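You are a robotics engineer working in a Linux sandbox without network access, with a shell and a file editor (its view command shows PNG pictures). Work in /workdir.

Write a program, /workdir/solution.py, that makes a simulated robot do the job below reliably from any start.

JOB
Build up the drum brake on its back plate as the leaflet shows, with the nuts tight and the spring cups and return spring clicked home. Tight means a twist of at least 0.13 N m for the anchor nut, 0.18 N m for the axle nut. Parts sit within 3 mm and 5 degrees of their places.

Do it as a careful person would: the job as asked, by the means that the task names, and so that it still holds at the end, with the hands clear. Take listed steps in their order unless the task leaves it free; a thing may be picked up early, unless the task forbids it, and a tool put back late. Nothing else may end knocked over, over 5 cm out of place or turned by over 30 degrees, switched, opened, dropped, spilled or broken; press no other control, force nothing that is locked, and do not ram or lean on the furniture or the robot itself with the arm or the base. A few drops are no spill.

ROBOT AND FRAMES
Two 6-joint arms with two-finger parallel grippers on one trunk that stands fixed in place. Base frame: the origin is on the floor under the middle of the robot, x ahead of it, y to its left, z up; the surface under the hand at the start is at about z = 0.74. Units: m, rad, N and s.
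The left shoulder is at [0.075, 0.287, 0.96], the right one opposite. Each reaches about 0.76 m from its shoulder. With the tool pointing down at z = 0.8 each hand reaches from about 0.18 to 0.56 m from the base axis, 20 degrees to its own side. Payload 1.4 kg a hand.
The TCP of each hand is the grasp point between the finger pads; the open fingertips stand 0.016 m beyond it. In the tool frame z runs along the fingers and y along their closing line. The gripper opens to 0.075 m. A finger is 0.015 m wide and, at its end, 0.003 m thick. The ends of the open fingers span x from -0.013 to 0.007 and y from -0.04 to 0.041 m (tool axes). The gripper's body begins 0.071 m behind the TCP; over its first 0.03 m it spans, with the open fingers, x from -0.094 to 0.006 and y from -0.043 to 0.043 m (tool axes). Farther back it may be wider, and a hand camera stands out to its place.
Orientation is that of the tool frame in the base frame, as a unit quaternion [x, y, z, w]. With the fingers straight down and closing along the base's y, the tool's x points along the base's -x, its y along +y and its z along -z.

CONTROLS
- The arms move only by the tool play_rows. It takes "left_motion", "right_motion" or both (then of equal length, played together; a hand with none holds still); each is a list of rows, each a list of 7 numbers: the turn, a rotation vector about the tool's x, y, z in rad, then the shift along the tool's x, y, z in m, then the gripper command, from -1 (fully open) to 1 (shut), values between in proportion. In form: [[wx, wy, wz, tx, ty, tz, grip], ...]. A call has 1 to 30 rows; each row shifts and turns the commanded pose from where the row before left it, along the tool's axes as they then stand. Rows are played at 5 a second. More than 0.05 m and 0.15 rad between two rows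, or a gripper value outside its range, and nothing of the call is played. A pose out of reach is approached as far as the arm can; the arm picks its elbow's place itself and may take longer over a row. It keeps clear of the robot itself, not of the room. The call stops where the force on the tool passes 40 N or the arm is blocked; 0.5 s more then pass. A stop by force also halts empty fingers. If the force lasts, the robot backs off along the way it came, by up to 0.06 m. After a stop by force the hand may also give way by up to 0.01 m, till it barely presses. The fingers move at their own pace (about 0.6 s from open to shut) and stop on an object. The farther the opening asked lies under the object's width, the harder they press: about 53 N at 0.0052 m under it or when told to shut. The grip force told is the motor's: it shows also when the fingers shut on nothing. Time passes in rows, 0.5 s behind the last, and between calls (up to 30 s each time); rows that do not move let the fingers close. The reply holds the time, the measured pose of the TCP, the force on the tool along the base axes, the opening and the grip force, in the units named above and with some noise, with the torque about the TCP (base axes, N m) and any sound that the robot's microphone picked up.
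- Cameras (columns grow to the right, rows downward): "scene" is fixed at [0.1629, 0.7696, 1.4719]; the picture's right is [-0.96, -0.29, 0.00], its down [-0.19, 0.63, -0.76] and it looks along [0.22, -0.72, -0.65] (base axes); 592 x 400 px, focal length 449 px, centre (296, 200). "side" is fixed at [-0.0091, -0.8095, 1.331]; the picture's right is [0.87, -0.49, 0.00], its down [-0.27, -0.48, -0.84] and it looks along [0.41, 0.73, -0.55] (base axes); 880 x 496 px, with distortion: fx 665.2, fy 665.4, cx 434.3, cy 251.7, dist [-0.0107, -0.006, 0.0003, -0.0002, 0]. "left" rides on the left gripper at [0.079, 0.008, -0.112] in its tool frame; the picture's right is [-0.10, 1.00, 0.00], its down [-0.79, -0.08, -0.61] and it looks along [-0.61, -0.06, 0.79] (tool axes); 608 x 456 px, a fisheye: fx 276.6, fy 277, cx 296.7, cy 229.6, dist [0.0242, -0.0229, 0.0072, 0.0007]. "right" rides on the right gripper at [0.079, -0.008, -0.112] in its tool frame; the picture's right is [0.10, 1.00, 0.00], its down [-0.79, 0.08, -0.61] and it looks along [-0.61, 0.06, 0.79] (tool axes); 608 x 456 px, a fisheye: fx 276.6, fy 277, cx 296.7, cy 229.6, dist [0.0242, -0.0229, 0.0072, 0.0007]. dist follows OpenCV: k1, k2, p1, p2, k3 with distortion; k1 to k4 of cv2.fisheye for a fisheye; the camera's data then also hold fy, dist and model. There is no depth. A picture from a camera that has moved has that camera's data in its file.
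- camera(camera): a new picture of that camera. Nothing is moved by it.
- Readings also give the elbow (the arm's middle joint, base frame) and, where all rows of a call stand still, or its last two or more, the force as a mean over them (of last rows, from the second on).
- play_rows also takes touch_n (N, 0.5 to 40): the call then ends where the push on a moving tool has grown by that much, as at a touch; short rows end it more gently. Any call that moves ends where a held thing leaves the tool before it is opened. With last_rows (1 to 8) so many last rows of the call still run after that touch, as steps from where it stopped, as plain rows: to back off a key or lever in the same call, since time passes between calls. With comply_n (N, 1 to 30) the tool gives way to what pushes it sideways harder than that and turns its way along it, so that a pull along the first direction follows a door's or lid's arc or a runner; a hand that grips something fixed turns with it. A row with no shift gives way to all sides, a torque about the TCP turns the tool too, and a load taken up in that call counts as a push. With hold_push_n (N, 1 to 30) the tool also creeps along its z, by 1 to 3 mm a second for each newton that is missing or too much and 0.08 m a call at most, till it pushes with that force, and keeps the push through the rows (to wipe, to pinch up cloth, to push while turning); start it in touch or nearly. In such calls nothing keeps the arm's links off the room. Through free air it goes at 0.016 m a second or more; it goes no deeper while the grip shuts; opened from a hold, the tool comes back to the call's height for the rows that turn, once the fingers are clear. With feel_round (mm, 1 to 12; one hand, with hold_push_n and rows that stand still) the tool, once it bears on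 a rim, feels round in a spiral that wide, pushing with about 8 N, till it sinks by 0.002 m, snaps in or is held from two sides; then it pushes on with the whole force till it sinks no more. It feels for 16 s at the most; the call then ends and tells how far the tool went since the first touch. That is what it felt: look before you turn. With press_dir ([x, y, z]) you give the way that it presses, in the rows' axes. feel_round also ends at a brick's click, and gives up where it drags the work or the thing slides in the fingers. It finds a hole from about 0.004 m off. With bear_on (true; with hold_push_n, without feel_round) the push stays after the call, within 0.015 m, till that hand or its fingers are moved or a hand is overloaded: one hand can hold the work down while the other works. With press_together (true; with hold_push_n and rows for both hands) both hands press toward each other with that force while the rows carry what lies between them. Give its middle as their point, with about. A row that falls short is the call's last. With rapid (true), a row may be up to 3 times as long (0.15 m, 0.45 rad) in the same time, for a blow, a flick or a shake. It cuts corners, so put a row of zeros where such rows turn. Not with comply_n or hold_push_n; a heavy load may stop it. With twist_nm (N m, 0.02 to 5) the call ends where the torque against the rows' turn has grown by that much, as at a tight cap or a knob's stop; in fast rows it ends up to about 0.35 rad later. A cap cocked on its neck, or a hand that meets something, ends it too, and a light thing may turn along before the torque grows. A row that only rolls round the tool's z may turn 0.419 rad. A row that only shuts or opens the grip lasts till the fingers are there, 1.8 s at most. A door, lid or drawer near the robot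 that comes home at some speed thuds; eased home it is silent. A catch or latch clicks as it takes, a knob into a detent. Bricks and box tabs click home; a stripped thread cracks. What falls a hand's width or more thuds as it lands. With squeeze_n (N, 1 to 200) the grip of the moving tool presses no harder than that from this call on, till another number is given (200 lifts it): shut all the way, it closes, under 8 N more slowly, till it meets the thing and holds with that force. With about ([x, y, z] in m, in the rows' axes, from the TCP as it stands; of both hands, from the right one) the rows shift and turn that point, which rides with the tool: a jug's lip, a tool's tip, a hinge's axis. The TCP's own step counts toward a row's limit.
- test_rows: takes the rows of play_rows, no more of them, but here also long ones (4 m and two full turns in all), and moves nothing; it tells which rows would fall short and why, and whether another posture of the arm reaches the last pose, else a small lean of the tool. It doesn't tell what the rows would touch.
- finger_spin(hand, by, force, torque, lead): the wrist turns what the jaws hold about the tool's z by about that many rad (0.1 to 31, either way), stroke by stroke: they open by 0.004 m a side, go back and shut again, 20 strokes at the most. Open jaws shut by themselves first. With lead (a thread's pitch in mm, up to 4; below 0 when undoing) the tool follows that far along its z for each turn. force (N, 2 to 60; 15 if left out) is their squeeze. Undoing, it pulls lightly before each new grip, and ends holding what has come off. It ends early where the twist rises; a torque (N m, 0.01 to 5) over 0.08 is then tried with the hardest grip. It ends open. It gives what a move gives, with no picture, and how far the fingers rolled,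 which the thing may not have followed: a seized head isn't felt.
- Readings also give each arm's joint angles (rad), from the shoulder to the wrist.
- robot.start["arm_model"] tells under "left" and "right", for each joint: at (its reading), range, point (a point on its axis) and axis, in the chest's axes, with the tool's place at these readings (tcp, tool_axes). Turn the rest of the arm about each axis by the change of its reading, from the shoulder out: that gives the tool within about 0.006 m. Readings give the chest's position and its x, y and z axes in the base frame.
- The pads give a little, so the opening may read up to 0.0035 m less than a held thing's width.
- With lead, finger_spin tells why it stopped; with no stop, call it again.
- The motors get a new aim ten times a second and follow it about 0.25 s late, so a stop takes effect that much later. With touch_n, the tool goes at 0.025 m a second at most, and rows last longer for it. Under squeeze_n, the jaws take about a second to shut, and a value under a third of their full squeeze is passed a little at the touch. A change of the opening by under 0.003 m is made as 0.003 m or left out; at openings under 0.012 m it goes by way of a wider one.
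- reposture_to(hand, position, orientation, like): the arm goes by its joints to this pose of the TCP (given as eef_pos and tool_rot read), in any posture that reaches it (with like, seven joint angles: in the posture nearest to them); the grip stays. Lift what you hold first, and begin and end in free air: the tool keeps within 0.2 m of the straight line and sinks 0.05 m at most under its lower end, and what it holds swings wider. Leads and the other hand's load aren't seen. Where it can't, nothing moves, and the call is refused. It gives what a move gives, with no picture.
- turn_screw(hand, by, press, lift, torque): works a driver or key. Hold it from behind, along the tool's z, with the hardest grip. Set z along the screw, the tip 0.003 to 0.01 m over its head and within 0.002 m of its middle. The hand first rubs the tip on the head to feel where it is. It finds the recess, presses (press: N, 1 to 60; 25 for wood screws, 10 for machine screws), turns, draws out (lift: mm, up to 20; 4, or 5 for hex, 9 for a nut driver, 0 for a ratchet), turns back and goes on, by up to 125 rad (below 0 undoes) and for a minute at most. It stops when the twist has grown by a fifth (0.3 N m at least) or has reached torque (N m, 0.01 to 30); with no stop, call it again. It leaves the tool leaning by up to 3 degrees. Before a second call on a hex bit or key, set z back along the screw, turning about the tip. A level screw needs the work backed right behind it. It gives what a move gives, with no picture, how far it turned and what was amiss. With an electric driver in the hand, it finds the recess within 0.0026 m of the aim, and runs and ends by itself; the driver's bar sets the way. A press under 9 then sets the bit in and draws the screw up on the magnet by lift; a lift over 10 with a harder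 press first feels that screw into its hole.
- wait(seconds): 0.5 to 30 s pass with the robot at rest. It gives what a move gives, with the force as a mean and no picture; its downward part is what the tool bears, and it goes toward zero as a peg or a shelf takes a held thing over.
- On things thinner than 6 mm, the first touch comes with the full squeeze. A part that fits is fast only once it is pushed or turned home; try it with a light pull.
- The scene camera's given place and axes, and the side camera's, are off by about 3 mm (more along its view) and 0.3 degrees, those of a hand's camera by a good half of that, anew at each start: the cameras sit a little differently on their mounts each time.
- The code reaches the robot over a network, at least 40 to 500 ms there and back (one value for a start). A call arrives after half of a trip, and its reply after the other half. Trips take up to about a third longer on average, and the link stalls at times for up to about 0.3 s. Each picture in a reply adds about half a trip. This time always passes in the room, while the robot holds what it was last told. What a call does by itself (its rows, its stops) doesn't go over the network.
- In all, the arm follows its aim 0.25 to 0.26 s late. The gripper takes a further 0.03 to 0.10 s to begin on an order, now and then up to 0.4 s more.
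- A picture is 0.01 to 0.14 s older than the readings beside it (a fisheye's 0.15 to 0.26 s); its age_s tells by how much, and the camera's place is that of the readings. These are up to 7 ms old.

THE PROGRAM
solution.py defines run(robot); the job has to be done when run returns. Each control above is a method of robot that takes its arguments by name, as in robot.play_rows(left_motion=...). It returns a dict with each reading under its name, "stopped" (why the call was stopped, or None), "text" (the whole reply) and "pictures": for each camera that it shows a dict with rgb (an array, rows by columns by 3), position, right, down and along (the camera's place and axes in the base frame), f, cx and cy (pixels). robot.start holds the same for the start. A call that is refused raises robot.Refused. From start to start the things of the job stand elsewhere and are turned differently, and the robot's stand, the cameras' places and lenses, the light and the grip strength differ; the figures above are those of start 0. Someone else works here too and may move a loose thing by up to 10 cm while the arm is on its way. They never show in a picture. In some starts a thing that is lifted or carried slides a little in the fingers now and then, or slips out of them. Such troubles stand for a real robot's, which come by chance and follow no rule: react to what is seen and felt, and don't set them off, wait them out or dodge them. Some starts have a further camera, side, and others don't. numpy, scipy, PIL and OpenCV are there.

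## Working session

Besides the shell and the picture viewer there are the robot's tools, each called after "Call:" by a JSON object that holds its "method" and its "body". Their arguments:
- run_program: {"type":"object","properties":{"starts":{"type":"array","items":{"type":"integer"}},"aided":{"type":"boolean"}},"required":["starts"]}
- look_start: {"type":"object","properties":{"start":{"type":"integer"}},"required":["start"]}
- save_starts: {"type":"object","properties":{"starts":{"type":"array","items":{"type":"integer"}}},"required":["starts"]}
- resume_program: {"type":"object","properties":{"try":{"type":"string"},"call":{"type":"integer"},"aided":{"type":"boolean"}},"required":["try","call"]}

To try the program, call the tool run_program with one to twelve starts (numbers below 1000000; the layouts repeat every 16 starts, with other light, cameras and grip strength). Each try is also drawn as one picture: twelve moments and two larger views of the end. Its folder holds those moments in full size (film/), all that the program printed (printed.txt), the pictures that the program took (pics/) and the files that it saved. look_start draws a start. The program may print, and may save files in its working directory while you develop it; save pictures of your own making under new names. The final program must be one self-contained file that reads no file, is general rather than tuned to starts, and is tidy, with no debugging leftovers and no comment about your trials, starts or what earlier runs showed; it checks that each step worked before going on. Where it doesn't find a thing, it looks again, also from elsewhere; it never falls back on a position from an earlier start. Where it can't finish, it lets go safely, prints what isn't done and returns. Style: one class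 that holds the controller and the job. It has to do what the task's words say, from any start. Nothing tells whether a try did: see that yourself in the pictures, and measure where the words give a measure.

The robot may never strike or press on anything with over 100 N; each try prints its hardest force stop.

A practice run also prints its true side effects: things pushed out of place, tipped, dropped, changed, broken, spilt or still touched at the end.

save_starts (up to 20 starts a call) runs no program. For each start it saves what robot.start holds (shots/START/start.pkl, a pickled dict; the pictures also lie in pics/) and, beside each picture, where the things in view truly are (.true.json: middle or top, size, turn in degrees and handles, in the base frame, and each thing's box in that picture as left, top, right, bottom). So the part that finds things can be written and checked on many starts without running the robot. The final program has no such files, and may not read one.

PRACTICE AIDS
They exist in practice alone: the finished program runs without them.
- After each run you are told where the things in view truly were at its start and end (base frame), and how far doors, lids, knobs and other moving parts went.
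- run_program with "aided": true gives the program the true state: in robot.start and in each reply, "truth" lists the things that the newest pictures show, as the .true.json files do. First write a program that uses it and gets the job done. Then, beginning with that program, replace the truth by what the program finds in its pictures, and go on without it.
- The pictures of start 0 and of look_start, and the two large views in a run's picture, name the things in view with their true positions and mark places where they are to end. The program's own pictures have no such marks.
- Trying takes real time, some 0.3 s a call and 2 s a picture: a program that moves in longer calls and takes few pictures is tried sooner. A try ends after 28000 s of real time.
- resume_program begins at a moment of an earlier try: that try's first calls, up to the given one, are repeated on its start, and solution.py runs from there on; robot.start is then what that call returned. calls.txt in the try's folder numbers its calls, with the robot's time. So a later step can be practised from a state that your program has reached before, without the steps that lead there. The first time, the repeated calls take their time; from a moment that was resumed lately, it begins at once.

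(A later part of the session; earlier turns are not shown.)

```bash
cd /workdir; cat src/65_stock.py src/50_move.py
```

```text
    # ------------------------------------------------------------------ keeping stock

    def lacking(self):
        """The kinds of which not all are mounted yet."""
        return [kind for kind, traits in KINDS.items() if sum(part.kind == kind for part in self.mounted) < traits.count]

    def take_stock(self, views):
        """Lists the loose parts that views of the whole table show."""
        self.loose, maps = [], self.edge_maps(views)
        fits = [fit for kind in LARGE if kind in self.lacking()
                for fit in (self.find_return_spring(views) if kind == "return spring" else self.find_large(kind, views, maps))]
        for fit in sorted(fits, key=lambda fit: -fit.score):
            taken = any(fit.kind == part.kind or self.overlap(fit, part) for part in self.loose)
            if fit.score > 0.2 and not taken:
                fit.odds = {fit.kind: fit.score}
                self.loose.append(fit)
        self.add_small(views, self.blobs(views, self.obstacles())[:32])
        for part in self.loose:  #dev
            self.note("stock", part.kind, self.middle(part), np.arccos(min(1, part.pose[2, 2])) / DEG, {k: round(float(v), 2) for k, v in part.odds.items()})  #dev

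    def overlap(self, body, other):
        """Whether two fits claim the same room."""
        points = self.carry(body.pose, body.shape.balls[::3, :3])
        return np.mean(self.distance([other], points) < 3 * MM) > 0.35

    def add_small(self, views, blobs):
        """Adds what lies at each blob to the loose parts, with the odds of its being each kind."""
        for _, spot in blobs:
            rivals = self.find_small(views, spot, self.small_kinds()) if self.distance(self.loose, spot[None])[0] > 5 * MM else []
            for rival in rivals:
                rival.score -= np.clip(abs(self.lowest(rival) - self.lowest(self.grounded(rival))) / MM - 5, 0, 10) * 0.02
            if rivals:
                best = max(rivals, key=lambda rival: rival.score)
                best.odds = {rival.kind: rival.score for rival in sorted(rivals, key=lambda rival: rival.score)}
                if best.score > 0.08 and not any(self.overlap(best, part) for part in self.loose):
                    self.loose.append(best)
            if sum(view.fields is not None for view in views) > 8:
                self.forget_fields(views)

    def approach(self, hand, body, side):
        """Brings the hand's camera close to a body, from one side of the line from the shoulder; tells whether it could."""
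        point, size = self.middle(body), np.linalg.norm(body.shape.high - body.shape.low)
        turns, tilts, backs, depths = (grid.ravel() for grid in np.meshgrid(
            np.arange(-10, 61, 10) * DEG, np.arange(0, 46, 5) * DEG, (0.02, 0.04), np.array([0.04, 0.06, 0.09]) + 0.25 * size))
        axes = self.tool_turn(np.arctan2(*(point - hand.shoulder)[1::-1]) + side * turns, tilts)
        poses = self.frames(point - np.einsum("nij,nj->ni", axes, np.c_[backs + 0.1 * size, 0 * backs, depths]), axes)
        eyes, bodies = poses[:, :3] @ hand.mount[:, 3], self.obstacles()
        costs = sum(self.strain(hand, self.frame(-UP * sag) @ poses, hand.opening, [*bodies, body]) for sag in (0, 0.012))
        costs += np.linalg.norm(eyes - point, axis=1) * 12 + np.abs(turns - 40 * DEG)
        points = self.carry(body.pose, body.shape.balls[::9, :3]) + UP * 3 * MM
        usable = np.argsort(costs)[:min(np.isfinite(costs).sum(), 150)]
        for index in usable:
            costs[index] += 4 * self.hidden(self.obstacles(body), points, eyes[index]).mean()
        if len(usable):
            self.travel(hand, poses[min(usable, key=costs.__getitem__)], exact=False)
        return len(usable) > 0

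    def inspect(self, part):
        """Takes a close look at a listed part from two sides, and lists instead what is there."""
        hand = self.nearer_hand(part)
        self.park(self.other(hand))
        self.tag = "inspect " + part.kind  #dev
        self.open_to(hand, FULL_OPENING)
        return self.examine(part, [self.look(hand) for side in SIDES if self.approach(hand, part, side)])

    def examine(self, part, views):
        """Replaces a listed part by what close views show at its place."""
        point = self.middle(part)
        self.loose = [other for other in self.loose if other is not part and (
            other.seen or other.kind in LARGE or np.linalg.norm(self.middle(other) - point) > 0.02)]
        if not views:
            return []
        rivals = self.large_rivals(part, views) if part.kind in LARGE else []
        if part.kind == "camshaft" or not any(rival.score > 0.25 for rival in rivals):
            near = [(np.linalg.norm(spot - point) * 10 - odd, spot) for odd, spot in self.blobs(views, self.obstacles())
                    if np.linalg.norm((spot - point)[:2]) < 0.035]
            rivals += self.small_rivals(views, min(near, key=lambda entry: entry[0], default=(0, point))[1])
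        rivals.sort(key=lambda rival: -rival.score)
        found = [rival for rival in rivals[:1] if rival.score > 0.22]
        for other in found:
            other.seen, other.odds = True, {other.kind: 1.0}
            other.rivals = " ".join("%s/%.0f:%.2f" % (r.kind, np.arccos(np.clip(r.pose[2, 2], -1, 1)) / DEG, r.score) for r in rivals[1:4])  #dev
            self.note("inspected", other.kind, self.middle(other), np.arccos(min(1, other.pose[2, 2])) / DEG, other.score, other.rivals)  #dev
        self.loose += found
        self.forget_fields(views)
        return found

    def grounded(self, body):
        """The body, set down on what is under it; flat parts may lie on the boards' stands."""
        points, flat = self.middle(body)[None], body.kind in ("link", "washer")
        if flat or "shoe" in body.kind:
            points = self.carry(body.pose, body.shape.balls[::3, :3]) * 0.85 + points * 0.15
        floor = np.percentile(self.floor_under(points, [self.plate, *self.boards, *self.mounted], 0.01 * flat), 88)
        return self.body(body.kind, self.frame(UP * (floor - self.lowest(body))) @ body.pose)

    def fit_apart(self, body, views, tilt, rise=1.3 * MM, leeway=3.5 * MM):
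        """A body fitted to each view by itself, at the mean of the fits; it scores less where they disagree."""
        fits, others = [], self.obstacles()
        for view in views:
            fits.append(self.home_in(fits[-1] if fits else body, view, leeway + 4 * MM, rise, tilt, others))
        middles, weights = np.array([self.middle(fit) for fit in fits]), [max(fit.score, 0.05) ** 2 for fit in fits]
        turn = Rotation.from_matrix([fit.pose[:3, :3] for fit in fits]).mean(weights).as_matrix()
        mean = self.body(body.kind, self.frame(np.average(middles, 0, weights) - turn @ body.shape.centre, turn))
        mean.score = np.mean([fit.score for fit in fits]) - 20 * max(np.linalg.norm(np.ptp(middles, axis=0)) - leeway, 0)
        mean.fits = fits  #dev
        return mean

    def large_rivals(self, part, views):
        """Close fits of a large part and of what it may have been mistaken for, lying level or as it was seen."""
        if part.kind == "return spring":
            return self.find_return_spring(views)
        trials, rivals = [part], []
        if "shoe" in part.kind:
            trials.append(self.body("left shoe" if part.kind == "right shoe" else "right shoe", part.pose @ self.frame(turn=(0, 0, np.pi))))
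        for trial in trials:
            level = self.grounded(self.settled(trial, self.resting(trial.kind, trial.pose[:3, :3])[0]))
            rivals += [self.fit_apart(level, views, 0), self.fit_apart(trial, views, 0.05, 3 * MM)]
            rivals[-1].score -= 0.05
        return rivals

    def small_rivals(self, views, spot):
        """Close fits of the small parts that may lie at a spot, at rest or else leaning on something."""
        colours = {self.colour_near(view, spot) for view in views}
        kinds = [kind for kind in self.small_kinds() if KINDS[kind].colour in colours]
        rivals = []
        for by_stain, tilts, enough in ((True, None, 1), (False, None, 0.3), (True, (25, 55, 125, 155), 0.48)):
            if not any(rival.score > enough for rival in rivals):
                for order in (views, views[::-1])[:len(views)]:
                    for guess in self.guesses(order[0], spot, kinds, by_stain, tilts):
                        rivals.append(self.fit_apart(guess, order, 0.25, 3 * MM) if tilts else self.fit_apart(guess, order, 0))
                        rivals[-1].score -= 0.06 * bool(tilts)
        return rivals

    def small_kinds(self):
        return [kind for kind in self.lacking() if kind not in LARGE or kind == "camshaft"]

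    def fetch(self, place, shunned):
        """Finds a loose part for a place and makes sure of it from close by; looks over the table again if need be."""
        kind = place.kind
        for patience, side in ((5, 1), (5, -1), (8, 0)):
            for _ in range(patience):
                likely = [part for part in self.loose if kind in part.odds and not any(part is other for other in shunned)]
                if not likely:
                    break
                part = max(likely, key=lambda part: part.odds[kind] + 0.2 * (part.kind == kind)
                           - 0.3 * np.linalg.norm(self.middle(part) - place.pose[:3, 3]) + 0.2 * abs(part.pose[2, 2]))
                for found in [part] if part.seen else self.inspect(part):
                    if found.kind == kind:
                        return found
            if side:
                self.take_stock(self.resurvey(side))
        return None

    def resurvey(self, side):
        """New pictures of the table, from lower down and from one side."""
        self.tag = "resurvey"  #dev
        views = []
        for hand in self.hands:
            self.park(self.other(hand))
            self.open_to(hand, 0.0)
            for x, out in PATCHES:
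                patch = self.body("patch", self.plate.pose @ self.frame((x, -hand.side * out, 0)))
                views += [self.look(hand)] if self.approach(hand, patch, side) else []
        self.anchor(views)
        return views
    # ------------------------------------------------------------------ moving clear of things

    def table_height(self):
        return self.plate.pose[2, 3] - PLATE_HEIGHT

    def obstacles(self, *but):
        stand = self.body("stand", self.plate.pose)
        return [body for body in (self.plate, stand, self.surroundings, *self.boards, *self.mounted, *self.loose)
                if not any(body is other for other in but)]

    def arm_balls(self, hand, joints, opening, load=None):
        """Balls that fill a hand, its forearm and what it holds: centres per posture, radii, and which are fingers."""
        fingers = self.finger_balls(opening)
        balls = np.vstack([fingers, hand.balls] + ([] if load is None else [load]))
        pose, elbow, pitch_point, roll_point = self.linkage(hand, joints)
        centres = balls[:, :3] @ np.swapaxes(pose[..., :3, :3], -1, -2) + pose[..., None, :3, 3]
        outward = pitch_point - hand.shoulder
        across = np.cross(UP, outward) / np.linalg.norm(outward[..., :2], axis=-1, keepdims=True)
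        motor = roll_point + np.cross(across, roll_point - pitch_point)
        links = np.stack([motor, pitch_point] + [elbow + (pitch_point - elbow) * share for share in (0, 0.25, 0.5, 0.75)], -2)
        radii = np.r_[balls[:, 3], 0.045, np.full(5, 0.055)]
        return np.concatenate([centres, links], -2), radii, np.arange(len(radii)) < len(fingers)

    def gaps(self, hand, joints, opening, bodies, load=None, limit=0.03, alone=False):
        """Per posture and ball, the room left to the table, the bodies, the trunk and the other arm."""
        centres, radii, fingers = self.arm_balls(hand, joints, opening, load)
        room = np.empty(centres.shape[:-1])
        for group, largest in ((radii <= 0.02, 0.02), (radii > 0.02, 0.055)):
            room[..., group] = self.distance(bodies, centres[..., group, :], limit + largest)
        room = np.minimum(room, centres[..., 2] - self.table_height())
        for front, side, top in TRUNK:
            room = np.minimum(room, np.linalg.norm(np.maximum(np.abs(centres) - [front, side, top], 0), axis=-1))
        room = np.minimum(room, np.linalg.norm(centres - hand.shoulder + UP * 0.02, axis=-1) - 0.09)
        other = self.other(hand)
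        theirs, their_radii, _ = self.arm_balls(other, self.true_joints(other), other.opening)
        large = their_radii > 0.006
        if not alone and np.linalg.norm(centres[..., -6:, None, :] - theirs[-6:], axis=-1).min() < 0.45:
            for centre, radius in zip(theirs[large], their_radii[large]):
                room = np.minimum(room, np.linalg.norm(centres - centre, axis=-1) - radius - 0.02)
        return np.minimum(room - radii, limit), fingers

    def other(self, hand):
        return self.hands[hand is self.hands[0]]

    def nearer_hand(self, body):
        return min(self.hands, key=lambda hand: np.linalg.norm(hand.shoulder - body.pose[:3, 3]))

    def load_balls(self, hand):
        """Small balls along the outlines of what the hand holds, in the tool frame."""
        if hand.held is None:
            return None
        balls = hand.held.shape.balls
        balls = balls[::max(1, len(balls) // 90)]
        return np.c_[self.carry(hand.grip, balls[:, :3]), balls[:, 3]]

    def raised(self, hand, pose, rise):
        """Joint angles along a way up from a pose that draws back toward the shoulder where reach runs out."""
        back = (hand.shoulder - pose[:3, 3]) * [1, 1, 0]
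        steps = np.arange(0, 0.2, 0.004)[:, None] * back / np.linalg.norm(back)
        way = []
        for height in np.linspace(0, rise, int(rise / 0.02) + 2):
            joints = self.solve(hand, self.frames(pose[:3, 3] + UP * height + steps, pose[:3, :3]))
            way.append(joints[np.argmax(np.minimum(self.slack(joints), 0.1)) if height else 0])
        return np.array(way)

    def passage(self, hand, start, pose):
        """A way between two poses, up, across and down, as low as leaves room: the room that it lacks, and its legs with their paces."""
        bodies, load, best = self.obstacles(), self.load_balls(hand), None
        for level in (0, *np.arange(0.84, 1.05, 0.03)):
            up, down = (self.raised(hand, end, max(level - end[2, 3], 0)) for end in (start, pose))
            across = np.linspace(up[-1], down[-1], 25)
            room = self.gaps(hand, np.vstack([up, across, down[::-1]]), hand.opening, bodies, load)[0].min(1)
            ends = np.r_[room[:len(up)] - min(room[0] - 0.003, 0.012), room[-len(down):] - min(room[-1] - 0.003, 0.012)]
            travelled = np.linalg.norm(np.diff(self.forward(hand, across)[:, :3], axis=0) * [0.1, 0.1, 0.1, 1], axis=(1, 2)).sum()
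            lack = -min(room[len(up):-len(down)].min() - min(0.025, 0.004 + 0.3 * travelled), ends.min())
            if best is None or lack < best[0] - 0.001:
                best = lack, [(up, 0.45), (across[[0, -1]], 1.0), (down[::-1], 0.45)]
            if lack <= 0:
                break
        return best

    def route(self, hand, pose):
        """Rows of true joint angles to a pose, by a detour where the direct passage is too tight."""
        start = self.tool_pose(hand)
        lack, legs = self.passage(hand, start, pose)
        for stance in DETOURS:
            if lack > 5 * MM:
                via = self.stance(hand, *stance)
                first, second = self.passage(hand, start, via), self.passage(hand, via, pose)
                if max(first[0], second[0]) < lack - 3 * MM:
                    lack, legs = max(first[0], second[0]), first[1] + second[1]
        self.note("route", hand.name, -lack / MM, len(legs))  #dev
        rows = [self.spaced(hand, corners, pace) for corners, pace in legs if np.abs(corners[0] - corners[-1]).max() > 1e-4]
        return np.vstack([*rows, legs[-1][0][-1:]])

    def led(self, hand, rows):
        """Commands for rows of true joint angles, each joint led by its dead band in the way that it moves."""
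        aims = self.aim_for(hand, rows)
        speed = np.diff(np.vstack([hand.joints, aims]), axis=0)
        lead, leads = np.clip((hand.command - hand.joints) / PLAY, -1, 1), []
        for step in speed:
            lead = np.clip(lead + step / (0.3 * DEG), -0.9, 0.9)
            leads.append(lead * PLAY)
        return aims + leads

    def within_row_limits(self, hand, rows):
        """The rows, with more put between those that lie too far apart."""
        rows = np.vstack([hand.command, rows])
        while True:
            poses = self.forward(hand, rows)
            shifts = np.linalg.norm(np.diff(poses[:, :3, 3], axis=0), axis=1) / 0.048
            turns = np.linalg.norm(np.diff(poses[:, :3, :3], axis=0), axis=(1, 2)) / np.sqrt(2) / 0.143
            counts = np.maximum(shifts, turns).astype(int) + 1
            if counts.max() == 1:
                return rows[1:]
            rows = np.vstack([rows[:1]] + [np.linspace(a, b, count + 1)[1:] for a, b, count in zip(rows, rows[1:], counts)])

    def glide(self, *tracks):
        """Plays (hand, true joint angles per row) tracks through free air.

        What the hands then lag by beyond their dead bands is load or drift, and is taken into their commands."""
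        self.play(*[(hand, self.led(hand, np.vstack([rows] + [rows[-1:]] * 2))) for hand, rows in tracks])
        for hand, _ in tracks:
            hand.command = hand.joints + hand.lag * PLAY

    def travel(self, hand, pose, exact=True):
        """Goes to a pose by a free way; exactly, or within a few millimetres."""
        hand.local = np.zeros(6)
        rows = self.route(hand, pose)
        if exact:
            self.settle(hand, pose, lead=self.led(hand, rows))
        else:
            self.glide((hand, rows))

    def open_to(self, hand, opening):
        """Has the fingers take an opening with their next move, after rising as far as that needs."""
        for _ in range(3):
            room, fingers = self.gaps(hand, self.true_joints(hand)[None], opening, self.obstacles())
            if opening != hand.opening and room[0, fingers].min() < 5 * MM:
                self.rise(hand, 0.03)
        hand.opening = opening

    def stance(self, hand, x, out, z, heading, tilt):
        """A tool pose given for either hand alike: out and heading count toward the hand's own side."""
        return self.frame((x, -hand.side * out, z), self.tool_turn(-hand.side * heading * DEG, tilt * DEG))

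    def move_both(self, poses):
        """Moves both hands at once, high over the table."""
        tracks = []
        for hand, pose in zip(self.hands, poses):
            hand.local = np.zeros(6)
            rows = self.spaced(hand, np.array([self.true_joints(hand), self.solve(hand, pose)]))
            tracks.append((hand, np.vstack([rows, rows[-1:]])))
        self.glide(*tracks)

    def park(self, hand):
        pose = self.stance(hand, *PARKED)
        if np.linalg.norm(self.tool_pose(hand)[:3, 3] - pose[:3, 3]) > 0.04:
            self.travel(hand, pose, exact=False)

    def survey(self):
        """Pictures of the whole table from both hands, which keep apart by going round in opposite senses."""
        views = []
        for number, stances in enumerate(zip(SURVEY, SURVEY[::-1])):
            for hand in self.hands:
                hand.opening = FULL_OPENING if number < 3 else 0.0
            self.move_both([self.stance(hand, *stance) for hand, stance in zip(self.hands, stances)])
            views += [self.look(hand) for hand in self.hands]
        return views

    def get_bearings(self):
        """Finds the plate and calibrates the cameras and arms; gives the views of the table."""
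        self.move_both([self.stance(hand, *PARKED) for hand in self.hands])
        self.find_plate()
        views = self.survey()
        for hand in self.hands:
            self.calibrate_mount(hand, [view for view in views if view.hand is hand and view.width > FULL_OPENING - MM])
        for view in views:
            self.mask_gripper(view)
        self.calibrate(views)
        self.move_both([self.stance(hand, *PARKED) for hand in self.hands])
        for hand in self.hands:
            views += self.circle_plate(hand)
            self.park(hand)
        self.calibrate_arms(self.sightings, True)
        for view in views:
            self.repose(view)
        return views

    def circle_plate(self, hand):
        """Close views of the plate from several sides."""
        centre, views = self.plate.pose[:3, 3], []
        bearing = np.arctan2(*(centre - hand.shoulder)[1::-1])
        for turn, tilt in ((-50, 20), (0, 40), (0, 5), (50, 20)):
            heading = bearing + turn * DEG
            backs = np.arange(0.0, 0.2, 0.01)[:, None] * [np.cos(bearing), np.sin(bearing), 0]
            poses = self.frames(centre + UP * 0.135 - backs, self.tool_turn(heading, tilt * DEG))
            reachable = np.flatnonzero(self.slack(self.solve(hand, poses)) > 0.12)
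            if len(reachable):
                self.travel(hand, poses[reachable[0]])
                views.append(self.look(hand))
                sighting = self.sight_plate(views[-1], 10)
                views[-1].fields = None
                self.sightings += [sighting] if sighting else []
        return views
```

```bash
cd /workdir; cat src/70_plan.py src/30_arm.py
```

```text
    # ------------------------------------------------------------------ planning grips

    def strain(self, hand, poses, opening, bodies, load=None):
        """How near each tool pose comes to the joints' limits and to other things; infinite where it can't be taken."""
        joints = self.solve(hand, poses)
        slack = (self.slack(joints) - 0.04) / 0.25
        strain, reached = np.full(len(poses), np.inf), slack > 0
        if reached.any():
            room, fingers = self.gaps(hand, joints[reached], opening, bodies, load, 0.014, alone=True)
            shares = np.array([slack[reached], room[:, fingers].min(1) / 0.005, (room[:, ~fingers].min(1) - 0.0015) / 0.01])
            lean = self.tilt(poses[reached])
            total = (np.maximum(1 - shares, 0) ** 2).sum(0) + 0.5 * (lean - 10 * DEG) ** 2 + 0.04 * joints[reached, 5] ** 2
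            total += 2 * poses[reached, 2, 1] ** 2
            strain[reached] = np.where(shares.min(0) > 0, total, np.inf)
        return strain

    def pinch_poses(self, part, point, direction, width, along):
        """The tool poses that pinch a part at a point, closing nearly level, at every tilt."""
        point, direction = self.carry(part.pose, np.multiply(point, MM)), part.pose[:3, :3] @ direction
        if along:
            closings = [direction] if abs(direction[2]) < 0.3 else []
        elif abs(direction[2]) > 0.99:
            closings = self.spin(2, np.arange(0, np.pi, 15 * DEG))[:, :, 0]
        else:
            level = np.cross(direction, UP) / np.linalg.norm(direction[:2])
            leans = np.arange(-36, 37, 12) * DEG if part.kind == "return spring" else [0]
            closings = [level * np.cos(lean) + np.cross(direction, level) * np.sin(lean) for lean in leans]
        turns = [np.zeros((0, 3, 3))]
        for closing in (*closings, *np.negative(closings)):
            down = (closing * closing[2] - UP) / np.linalg.norm(closing[:2])
            turns.append(np.c_[np.cross(closing, down), closing, down] @ self.spin(1, -TILTS))
        turns = np.concatenate(turns)
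        poses = self.frames(point - turns @ PAD, turns)
        floor = self.floor_under(point[None], [self.plate, *self.boards])[0]
        poses[:, 2, 3] += np.clip(floor + 1.5 * MM - self.tip_height(poses), 0, 5 * MM)
        fingers = self.finger_balls((width + 3) * MM)
        centres = fingers[:, :3] @ np.swapaxes(turns, 1, 2) + poses[:, None, :3, 3]
        return poses[(self.distance([part], centres, 0.015) - fingers[:, 3]).min(1, initial=1) > 0]

    def tip_height(self, poses):
        """How high the lowest point of the fingers is."""
        tips = self.finger_balls(0)[:20]
        return (poses[:, 2, :3] @ tips[:, :3].T - tips[:, 3]).min(1) + poses[:, 2, 3]

    def can_rise(self, hand, poses, opening, bodies):
        """Whether the hand has the reach and the room to go straight up from each pose."""
        joints = self.solve(hand, self.frame(UP * 0.03) @ poses)
        free = self.slack(joints) > 0.02
        if free.any():
            free[free] = self.gaps(hand, joints[free], opening, bodies, limit=0.005, alone=True)[0].min(1) > MM
        return free

    def pinch_strains(self, hand, poses, width, bodies):
        """For each pose, the least strain with which the fingers close on a width, and the opening that goes with it."""
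        spares, shut = np.array([18, 12, 7]) * MM, self.strain(hand, poses, width, bodies)
        free, strains = np.isfinite(shut), np.full((3, len(poses)), np.inf)
        free[free] = self.can_rise(hand, poses[free], width + spares[-1], bodies)
        for row, spare, toll in zip(strains, spares, (0, 0.25, 0.8)):
            row[free] = np.maximum(shut[free], self.strain(hand, poses[free], width + spare, bodies)) + toll
        return strains.min(0), width + spares[strains.argmin(0)]

    def headroom(self, part, point, flat):
        """How high the fingertips may stay and still grip a part: under its top, or under the axis of one that could roll out."""
        if part.kind == "return spring" or abs(part.pose[2, 2]) < 0.7 and not flat:
            return self.carry(part.pose, np.multiply(point, MM))[2] - 3.5 * MM
        return self.carry(part.pose, part.shape.balls[:, :3])[:, 2].max() - 4 * MM

    def staleness(self, poses):
        """How much harder each tool pose counts for being like one that has been tried for this place already."""
        return sum(np.exp(-(((poses - pose) * [1, 1, 1, 15]) ** 2).sum((-2, -1)) / 0.3) for pose in self.spent)

    def picks(self, part, nudges=NUDGES[:1], pinches=None):
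        """The ways in which either hand can take a part, the easiest first."""
        picks, others = [], self.obstacles(part)
        for (point, direction, width, along), hand in product(pinches or PINCHES[part.kind], self.hands):
            plain, best = self.pinch_poses(part, point, direction, width, along), {}
            room = np.maximum(self.headroom(part, point, along and direction[2]) - self.tip_height(plain), 0.1 * MM) / MM
            for ahead, up in nudges:
                tolls = (ahead / 6) ** 2 + 0.05 * up + 1.2 * (up / room) ** 2
                worth = [k for k in np.flatnonzero(up <= room) if k not in best or best[k].strain > tolls[k] + 0.9]
                poses = plain[worth]
                poses[:, :3, 3] += (np.cross(poses[:, :3, 1], UP) * ahead + UP * up) * MM
                for k, pose, strain, opening in zip(worth, poses, *self.pinch_strains(hand, poses, width * MM, others)):
                    if strain + tolls[k] < (best[k].strain if k in best else np.inf):
                        best[k] = Record(hand=hand, pose=pose, grip=self.inverse(pose) @ part.pose, width=width * MM,
                                         opening=opening, strain=strain + tolls[k])
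            picks += best.values()
        for pick in picks:
            pick.strain += self.staleness(pick.pose)
        return sorted(picks, key=lambda pick: pick.strain)

    def likenesses(self, kind):
        """The moves of a part onto itself."""
        traits = KINDS[kind]
        order = 24 if traits.order in (0, 6) else traits.order
        moves = self.frames(np.zeros(3), self.spin(2, np.arange(order) * 2 * np.pi / order))
        flip = self.frame(2 * self.shapes[kind].centre[2] * UP, (np.pi, 0, 0))
        return np.concatenate([moves, moves @ flip]) if traits.reversible else moves

    def best_mount(self, hand, grip, width, place, bodies):
        """The easiest way to bring a held part to its place: strain, the part's pose, and the height at which to let go."""
        seats = place.pose @ self.likenesses(place.kind)
        poses = seats @ self.inverse(grip)
        usable = self.slack(self.solve(hand, self.frame(UP * (place.levels[0] + 0.012)) @ poses)) > 0.02
        best = np.inf, None, 0.0
        for drop in place.drops if usable.any() else ():
            toll = (drop - place.drops[0]) * 60
            if toll < best[0]:
                strains = self.strain(hand, self.frame(UP * drop) @ poses[usable], width + 4 * MM, bodies) + toll
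                strains += self.staleness(poses[usable])
                best = min(best, (strains.min(), seats[usable][strains.argmin()], drop), key=lambda entry: entry[0])
        return best

    def direct_pick(self, part, picks, place, least):
        """The pick from which a part goes straight to its place with the least strain, if there is one under that."""
        best, tried, bodies = None, {}, self.obstacles(part)
        for pick in picks:
            if pick.strain < least:
                alike = pick.grip[:3, 2] if KINDS[part.kind].order in (0, 6) else pick.grip[:3, :3].ravel()
                key = (pick.hand.name, pick.width, *np.round(alike, 2), *np.round(pick.grip[:3, 3], 3))
                if key not in tried:
                    tried[key] = self.best_mount(pick.hand, pick.grip, pick.width, place, bodies)[0]
                if pick.strain + tried[key] < least:
                    best, least = pick, pick.strain + tried[key]
        self.least = least  #dev
        return best

    def berths(self, part, turn, bodies):
        """The poses, of a part so turned and then at any yaw, in which it has room and level ground to itself."""
        x, y = np.meshgrid(np.arange(-0.15, 0.141, 0.02), np.arange(-0.38, 0.381, 0.02))
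        spots = self.carry(self.plate.pose, np.c_[x.ravel(), y.ravel(), np.zeros(x.size)])
        spots[:, 2] = self.floor_under(spots, [self.plate, *self.boards])
        spots = spots[(spots[:, 0] > 0.285) & (spots[:, 2] < self.plate.pose[2, 3] - 0.02)]
        spots = spots[self.distance(bodies, spots + UP * 11 * MM) > 9 * MM]
        laid = self.laid(part.kind, turn, np.zeros(2), 0)
        outline = self.carry(laid.pose, laid.shape.balls[::len(laid.shape.balls) // 40, :3]) * [1, 1, 0]
        if "shoe" not in part.kind:
            outline = np.vstack([outline, np.c_[self.arc(22)[::9] * MM, np.zeros(13)]])
        moves = self.frames(spots[:, None], self.spin(2, np.arange(0, 360, 15) * DEG)).reshape(-1, 4, 4)
        points = outline @ np.swapaxes(moves[:, :3, :3], 1, 2) + moves[:, None, :3, 3]
        level = np.abs(self.floor_under(points, [self.plate, *self.boards]) - points[..., 2]).max(1) < 2 * MM
        roomy = self.distance(bodies, points[level] + UP * 11 * MM, 0.01).min(1, initial=1) > 9 * MM
        return moves[level][roomy] @ laid.pose

    def resting(self, kind, turn):
        """The tilt into which a part drops from a turn on level ground, and the angle that it drops through."""
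        traits = KINDS[kind]
        tilt = np.arccos(np.clip(abs(turn[2, 2]) if traits.reversible else turn[2, 2], -1, 1)) / DEG
        rest = min(traits.rests, key=lambda rest: abs(rest - tilt))
        askew = np.arcsin(min(abs(turn[2, 1]), 1)) / DEG if traits.order in (1, 2) else 0
        return rest, max(abs(rest - tilt) * (3 if kind == "camshaft" and rest == 0 else 1), askew)

    def set_downs(self, part, picks, place):
        """Ways to pick a part and put it down nearer upright, or handier for mounting; the most promising first."""
        bodies, options, order = self.obstacles(part), {}, KINDS[part.kind].order
        for pick in picks:
            for tilt in TILTS if abs(pick.pose[2, 1]) < 0.1 else ():
                rest, fall = self.resting(part.kind, self.tool_turn(0, tilt) @ pick.grip[:3, :3])
                cost = pick.strain + (fall / 12) ** 2 + max(abs(tilt - 5 * DEG) / DEG - 35, 0) / 8
                if fall < 24:
                    options.setdefault((rest, pick.hand.name), []).append((cost, pick, tilt))
        nearest = self.nearer_hand(place)
        for (rest, _), entries in sorted(options.items(), key=lambda item: item[0][0] + min(entry[0] for entry in item[1])):
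            for _, pick, tilt in sorted(entries, key=lambda entry: entry[0])[:3]:
                seats = self.berths(part, self.tool_turn(0, tilt) @ pick.grip[:3, :3], bodies)
                poses = seats @ self.inverse(pick.grip)
                strains = self.strain(pick.hand, self.frame(UP * 2 * MM) @ poses, pick.width + 10 * MM, bodies)
                free = np.flatnonzero(np.isfinite(strains))
                strains[free[~self.can_rise(pick.hand, poses[free], pick.width + 10 * MM, bodies)]] = np.inf
                strains += np.abs(np.linalg.norm(poses[:, :2, 3] - nearest.shoulder[:2], axis=1) - 0.36) * 6
                if order in (1, 2) and rest == 0:
                    strains -= 0.5 * np.cos(order * (self.heading(seats) - self.heading(place.pose)))
                for _ in range(3):
                    if np.isfinite(strains).any():
                        index = strains.argmin()
                        yield pick, seats[index], self.settled(self.body(part.kind, seats[index]), rest)
                        strains[np.abs((poses - poses[index]) * [1, 1, 1, 6]).max((1, 2)) < 0.4] = np.inf

    def settled(self, part, rest):
        """A part after it has dropped into a rest tilt."""
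        axis = part.pose[:3, 2] * (np.sign(part.pose[2, 2] + 1e-9) if KINDS[part.kind].reversible else 1)
        hinge = np.cross(UP, axis) / (np.linalg.norm(axis[:2]) + 1e-9)
        turn = self.frame(turn=hinge * (rest * DEG - np.arccos(np.clip(axis[2], -1, 1))))[:3, :3] @ part.pose[:3, :3]
        return self.laid(part.kind, turn, self.middle(part), self.lowest(part))

    def hangings(self, part, picks):
        """Ways to lay the return spring across its two blocks, where it rolls upright by itself."""
        hung = self.body(part.kind, self.boards[0].pose @ self.frame(np.add(SPRING_BLOCKS, (0, 0, RING_WIRE - RING_RISE)) * MM))
        rolls = np.arange(-120, 121, 10) * DEG
        rises = (RING_RISE * (1 - np.cos(rolls) + np.abs(np.sin(rolls)))) * MM
        seats = hung.pose @ self.frames(np.c_[-RING_RISE * MM * np.sin(rolls), 0 * rolls, rises], self.spin(1, rolls))
        seats = np.concatenate([seats, seats @ self.frame(turn=(0, 0, np.pi))])
        options = []
        for pick in picks[:60]:
            strains = self.strain(pick.hand, seats @ self.inverse(pick.grip), pick.width + 10 * MM, self.obstacles(part))
            strains += pick.strain + np.tile(rolls, 2) ** 2
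            options.append((strains.min(), pick, seats[strains.argmin()]))
        for strain, pick, seat in sorted(options, key=lambda option: option[0])[:1]:
            if np.isfinite(strain):
                yield pick, seat, hung

    def plan(self, part, picks, place, detours, bearable):
        """The first pick on a way to mount a part, and where to put it down in between (None: nowhere)."""
        pick = self.direct_pick(part, picks, place, bearable)
        if pick or not detours:
            return pick, None
        moves = self.set_downs(part, picks, place)
        if part.kind == "return spring":
            moves = chain(self.hangings(part, picks), (move for move in moves if move[2].pose[2, 2] < 0.9))
        loose = self.loose
        for pick, seat, result in islice(moves, 12 // detours):
            self.loose = [body for body in loose if body is not part]
            onward = self.plan(result, self.picks(result), place, detours - 1, bearable - 0.6)[0]
            self.loose = loose
            if onward:
                return pick, seat
        return None, None

    def best_plan(self, part, place):
        """A plan for a part that is easy on the arm, or else any that there is."""
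        picks = self.picks(part, NUDGES)
        plans = (self.plan(part, picks, place, *terms) for terms in ((1, 2.6), (1, np.inf), (2, np.inf)))
        return next((plan for plan in plans if plan[0]), (None, None))
    # ------------------------------------------------------------------ the arms

    @staticmethod
    def spin(axis, angles):
        """Rotation matrices about one coordinate axis."""
        i, j = (axis + 1) % 3, (axis + 2) % 3
        turn = np.zeros(np.shape(angles) + (3, 3))
        turn[..., axis, axis] = 1
        turn[..., i, i] = turn[..., j, j] = np.cos(angles)
        turn[..., j, i] = np.sin(angles)
        turn[..., i, j] = -np.sin(angles)
        return turn

    @staticmethod
    def frames(positions, turns):
        poses = np.zeros(np.broadcast_shapes(np.shape(positions)[:-1], turns.shape[:-2]) + (4, 4))
        poses[..., :3, :3], poses[..., :3, 3], poses[..., 3, 3] = turns, positions, 1
        return poses

    def tool_turn(self, heading, tilt):
        """The tool's axes with the fingers leaning from straight down toward a heading, and closing level."""
        return self.spin(2, heading) @ self.spin(1, -np.asarray(tilt)) @ DOWN

    @staticmethod
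    def heading(pose):
        return np.arctan2(-pose[..., 0, 1], pose[..., 1, 1])

    @staticmethod
    def tilt(pose):
        return np.arctan2(-pose[..., 2, 0], -pose[..., 2, 2])

    def linkage(self, hand, joints):
        """The tool's pose, the elbow and the two wrist points for joint angles."""
        q = np.moveaxis(joints, -1, 0)
        yaw = hand.base[:3, :3] @ self.spin(2, hand.side * q[0])
        forearm = yaw @ self.spin(1, q[1] + q[2] - np.pi / 2)
        wrist = yaw @ self.spin(1, q[1] + q[2] + q[3] - np.pi)
        elbow = hand.base[:3, 3] + yaw @ [0.02, 0, 0] + yaw @ self.spin(1, q[1]) @ [0, 0, 0.264]
        pitch_point = elbow + forearm @ [0.245, 0, 0.06]
        roll_point = pitch_point + wrist @ [0, 0, -0.074]
        turn = wrist @ self.spin(0, hand.side * (np.pi / 2 - q[4])) @ self.spin(2, -hand.side * q[5]) @ DOWN
        return self.frames(roll_point + turn @ WRIST_TO_TCP, turn), elbow, pitch_point, roll_point

    def forward(self, hand, joints):
        return self.linkage(hand, joints)[0]

    def solve(self, hand, poses):
        """Joint angles for tool poses; a pose out of reach gives a stretched arm, which is past a limit."""
        poses = self.inverse(hand.base) @ poses
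        wrist = poses[..., :3, 3] - poses[..., :3, :3] @ WRIST_TO_TCP
        yaw = np.arctan2(wrist[..., 1], wrist[..., 0])
        rest = self.spin(2, -yaw) @ poses[..., :3, :3] @ DOWN
        pitch = np.arctan2(rest[..., 0, 2], rest[..., 2, 2])
        lean = -np.arcsin(np.clip(rest[..., 1, 2], -1, 1))
        roll = np.arctan2(rest[..., 1, 0], rest[..., 1, 1])
        out = np.hypot(wrist[..., 0], wrist[..., 1]) - 0.02 + 0.074 * np.sin(pitch)
        up = wrist[..., 2] + 0.074 * np.cos(pitch)
        upper, fore = 0.264, np.hypot(0.245, 0.06)
        bend = np.arccos(np.clip((out ** 2 + up ** 2 - upper ** 2 - fore ** 2) / (2 * upper * fore), -1, 1))
        lift = np.arctan2(out, up) - np.arctan2(fore * np.sin(bend), upper + fore * np.cos(bend))
        elbow = bend + np.arctan2(0.06, 0.245)
        return np.stack([hand.side * yaw, lift, elbow, pitch - lift - elbow + np.pi, np.pi / 2 - hand.side * lean,
                         -hand.side * roll], -1)

    def strain_for(self, hand, joints, point, force, torque=0.0):
        """How far the joints' commands must lead for a point of the tool to push with a force and twist about the upright."""
        here, moved = self.forward(hand, joints), self.forward(hand, joints + np.eye(6) * 1e-5)
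        shifts, turns = (moved - here)[:, :3] @ np.r_[point, 1], moved[:, 1, :3] @ here[0, :3] - here[1, :3] @ here[0, :3]
        return (shifts @ force + turns * torque) / 1e-5 / STIFFNESS

    @staticmethod
    def slack(joints):
        """How far, in rad, joint angles stay inside their limits."""
        return np.minimum(joints - JOINT_LOW, JOINT_HIGH - joints).min(-1)

    @staticmethod
    def joint_error(model, joints, lag=0.0):
        """True minus read joint angles: offset, a share that grows with the angle, and backlash."""
        return model[:6] + model[6:12] * (joints - JOINT_MIDDLE) + model[12:18] * lag

    def set_model(self, hand, model):
        """Takes over an arm's errors: those of its joints, and a shift and tilt about the posture where it was trued."""
        hand.model, hand.base = model, self.frame(hand.shoulder)
        home, bent = self.forward(hand, JOINT_HOME + [np.zeros(6), model[:6]])[:, :3, 3]
        hand.base = self.frame(home + model[18:21], (*model[21:], 0)) @ self.frame(hand.shoulder - bent)

    def true_joints(self, hand):
        return hand.joints + self.joint_error(hand.model, hand.joints, hand.lag) + hand.local

    def tool_pose(self, hand):
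        return self.forward(hand, self.true_joints(hand))

    def aim_for(self, hand, joints):
        """The readings at which the arm truly has these joint angles."""
        return joints - self.joint_error(hand.model, joints - hand.model[:6]) - hand.local

    def make_hand(self, name):
        mount = self.frame(CAMERA_MOUNT[name][:3], CAMERA_MOUNT[name][3:])
        side = -8 * SIDE[name]
        balls = [(x, y, -77, 14) for x in np.linspace(-81, -8, 5) for y in (-30, -10, 10, 30)]
        balls += [(1, y, z, 4.5) for y in np.linspace(-39, 39, 9) for z in (-68, -86)]
        balls += [(x, y, -68, 4.5) for x in np.linspace(-90, -9, 9) for y in (-39, 39)]
        balls += [(-44, 0, z, 32) for z in (-105, -128, -150, -175)] + [(x, side, -124, 4.5) for x in np.linspace(-10, 70, 11)]
        balls += [(87, side, -122, 14)] + [(87 + x, side + y, z - 122, 6) for x, z in ((11, -2), (2, 11)) for y in (-8, 8)]
        return Record(name=name, side=SIDE[name], shoulder=SHOULDER[name], base=self.frame(SHOULDER[name]),
                      balls=np.array(balls) * MM, given_mount=mount, mount=mount, model=np.zeros(len(ARM_MEAN)),
                      local=np.zeros(6), joints=None, command=None, lag=np.zeros(6),
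                      opening=FULL_OPENING, width=FULL_OPENING, held=None, grip=None, grasp=None, hold=0.0)

    def take_reply(self, reply, lost=()):
        """Keeps the readings of a reply; the hands in lost no longer know their commanded pose."""
        self.reply = reply
        self.listen(reply)
        for hand in self.hands:
            position, turn = reply[hand.name + "_eef_pos"], Rotation.from_quat(reply[hand.name + "_tool_rot"]).as_matrix()
            hand.joints = self.solve(hand, hand.base @ self.frame(position - hand.shoulder, turn))
            hand.width = reply[hand.name + "_grip_width"]
            if hand.command is None or any(hand is other for other in lost):
                hand.command = hand.joints
            hand.lag = np.clip((hand.command - hand.joints) / PLAY, -1, 1)

    def listen(self, reply):
        """Notes whether a clip was last heard to snap home or to pop off."""
        for sound in re.findall(r"snap|click|pop", " ".join(re.findall(r"heard:.*", reply["text"]))):
            self.snapped = sound != "pop"
            self.note("HEARD", sound)  #dev

    def play(self, *tracks, **options):
        """Plays (hand, commanded joint angles per row) tracks together; tells whether they ran to their end."""
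        tracks = [(hand, self.within_row_limits(hand, path)) for hand, path in tracks]
        count = max(len(path) for _, path in tracks)
        for first in range(0, count, 30):
            motions = {}
            for hand, path in tracks:
                path = np.array([hand.command] + [path[min(i, len(path) - 1)] for i in range(first, min(first + 30, count))])
                poses = self.forward(hand, path)
                steps = [self.twist(self.inverse(a) @ b) for a, b in zip(poses, poses[1:])]
                grip = 1 - 2 * hand.opening / FULL_OPENING
                motions[hand.name + "_motion"] = [np.r_[step[3:], step[:3], grip].round(7).tolist() for step in steps]
                hand.command = path[-1]
            reply = self.robot.play_rows(**motions, **options)
            self.take_reply(reply, [hand for hand, _ in tracks if reply["stopped"]])
            if "out of reach" in reply["text"]: self.note("REACH", re.findall(r"out of reach.*", reply["text"])[0][40:150])  #dev
            if reply["stopped"]:
                self.note("stopped", reply["stopped"])  #dev
                self.stops += 1
                return False
        return True

    def spaced(self, hand, corners, pace=1.0):
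        """Rows along straight joint moves through the corners, at a share of the top pace."""
        dense = np.vstack([corners[:1]] + [np.linspace(a, b, 21)[1:] for a, b in zip(corners, corners[1:])])
        poses = self.forward(hand, dense)
        shifts = np.linalg.norm(np.diff(poses[:, :3, 3], axis=0), axis=1) / 0.042
        turns = np.linalg.norm(np.diff(poses[:, :3, :3], axis=0), axis=(1, 2)) / np.sqrt(2) / 0.125
        bends = np.abs(np.diff(dense, axis=0)).max(1) / 0.16
        way = np.r_[0, np.cumsum(np.maximum.reduce([shifts, turns, bends]) / pace + 1e-9)]
        marks = np.linspace(0, way[-1], int(np.ceil(way[-1])) + 1)[1:]
        return np.stack([np.interp(marks, way, column) for column in dense.T], 1)

    @staticmethod
    def shaken(rows, first, last):
        """The rows with a dither on top, whose size (in dead bands) goes from first to last, and a plain row to end."""
        beats = np.arange(len(rows)) // 2
        size = np.linspace(first, last, beats[-1] + 1)[beats] * (-1.0) ** beats
        return np.vstack([rows + size[:, None] * DITHER, rows[-1:]])

    def settle(self, hand, pose, tolerance=2.5 * MM, lead=None):
        """Goes to a pose in free air and shakes the friction out of the joints, again if it rests too far off."""
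        goal = self.aim_for(hand, self.solve(hand, pose))
        lead = self.spaced(hand, [hand.command, goal], 0.5) if lead is None else lead
        for size in (1.45, 1.35, 1.35, 1.6):
            if not self.play((hand, np.vstack([lead, self.shaken(np.tile(goal, (14, 1)), size, 0.65)]))):
                return
            hand.command = goal + 0.6 * (hand.joints - goal)
            hand.lag, lead = (hand.command - hand.joints) / PLAY, goal[None]
            miss = self.carry(self.tool_pose(hand), PAD) - self.carry(pose, PAD)
            self.note("settle", hand.name, (hand.joints - goal) / DEG, miss / MM)  #dev
            if np.linalg.norm(miss * [1, 1, 0.7]) < tolerance:
                return

    def set_opening(self, hand, opening, **options):
        hand.opening = float(np.clip(opening, 0, FULL_OPENING))
        self.play((hand, [hand.command]), **options)

    def finger_balls(self, opening):
        """Balls (x, y, z, radius) in the tool frame that fill the fingers."""
        balls = []
        for z in (14.5, 11.5, 8, 4, -1, -7, -14, -23, -34, -46, -57):
            low, high, thick = (np.interp(-z, -FINGER[:, 0], FINGER[:, k]) for k in (1, 2, 3))
            for x in np.linspace(low + thick / 2, min(high, 6) - thick / 2, int((high - low) / (thick * 0.7 + 1)) + 1):
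                balls += [(x, side * (opening / MM + thick) / 2, z, thick / 2) for side in (1, -1)]
        return np.array(balls) * MM

    def look(self, hand):
        """A picture from a hand's camera, with the pose that the arm's model gives it and the gripper masked out."""
        reply = self.robot.camera(camera=hand.name)
        self.listen(reply)
        view = self.make_view(reply["pictures"][hand.name])
        view.hand, view.joints, view.lag, view.width = hand, hand.joints, hand.lag, hand.width
        view.pose = self.tool_pose(hand) @ hand.mount
        view.lit = view.free.copy()
        self.mask_gripper(view)
        self.keep(view)  #dev
        return view

    def mask_gripper(self, view):
        back = self.inverse(view.hand.mount)
        corners = np.array([[(x, y, z) for x in (low, high) for y in (-0.5, thick)] for z, low, high, thick in FINGER]) * MM
        pieces = [(corners[k:k + 2].reshape(-1, 3) + [0, view.width / 2, 0]) * [1, side, 1]
                  for k in range(len(FINGER) - 1) for side in (1, -1)]
        grid = np.meshgrid(np.linspace(-0.095, 0.012, 5), np.linspace(-0.05, 0.05, 7), (-0.06, -0.2))
        mask = np.zeros_like(view.lit)
        for piece in (*pieces, np.stack(grid, -1).reshape(-1, 3)):
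            pixels = self.lens_project(view.lens, self.carry(back, piece))
            cv2.fillPoly(mask, [cv2.convexHull(np.round(pixels).astype(np.int32))], 1)
        view.free, view.fields = view.lit & (1 - cv2.dilate(mask, np.ones((5, 5)))), None
```

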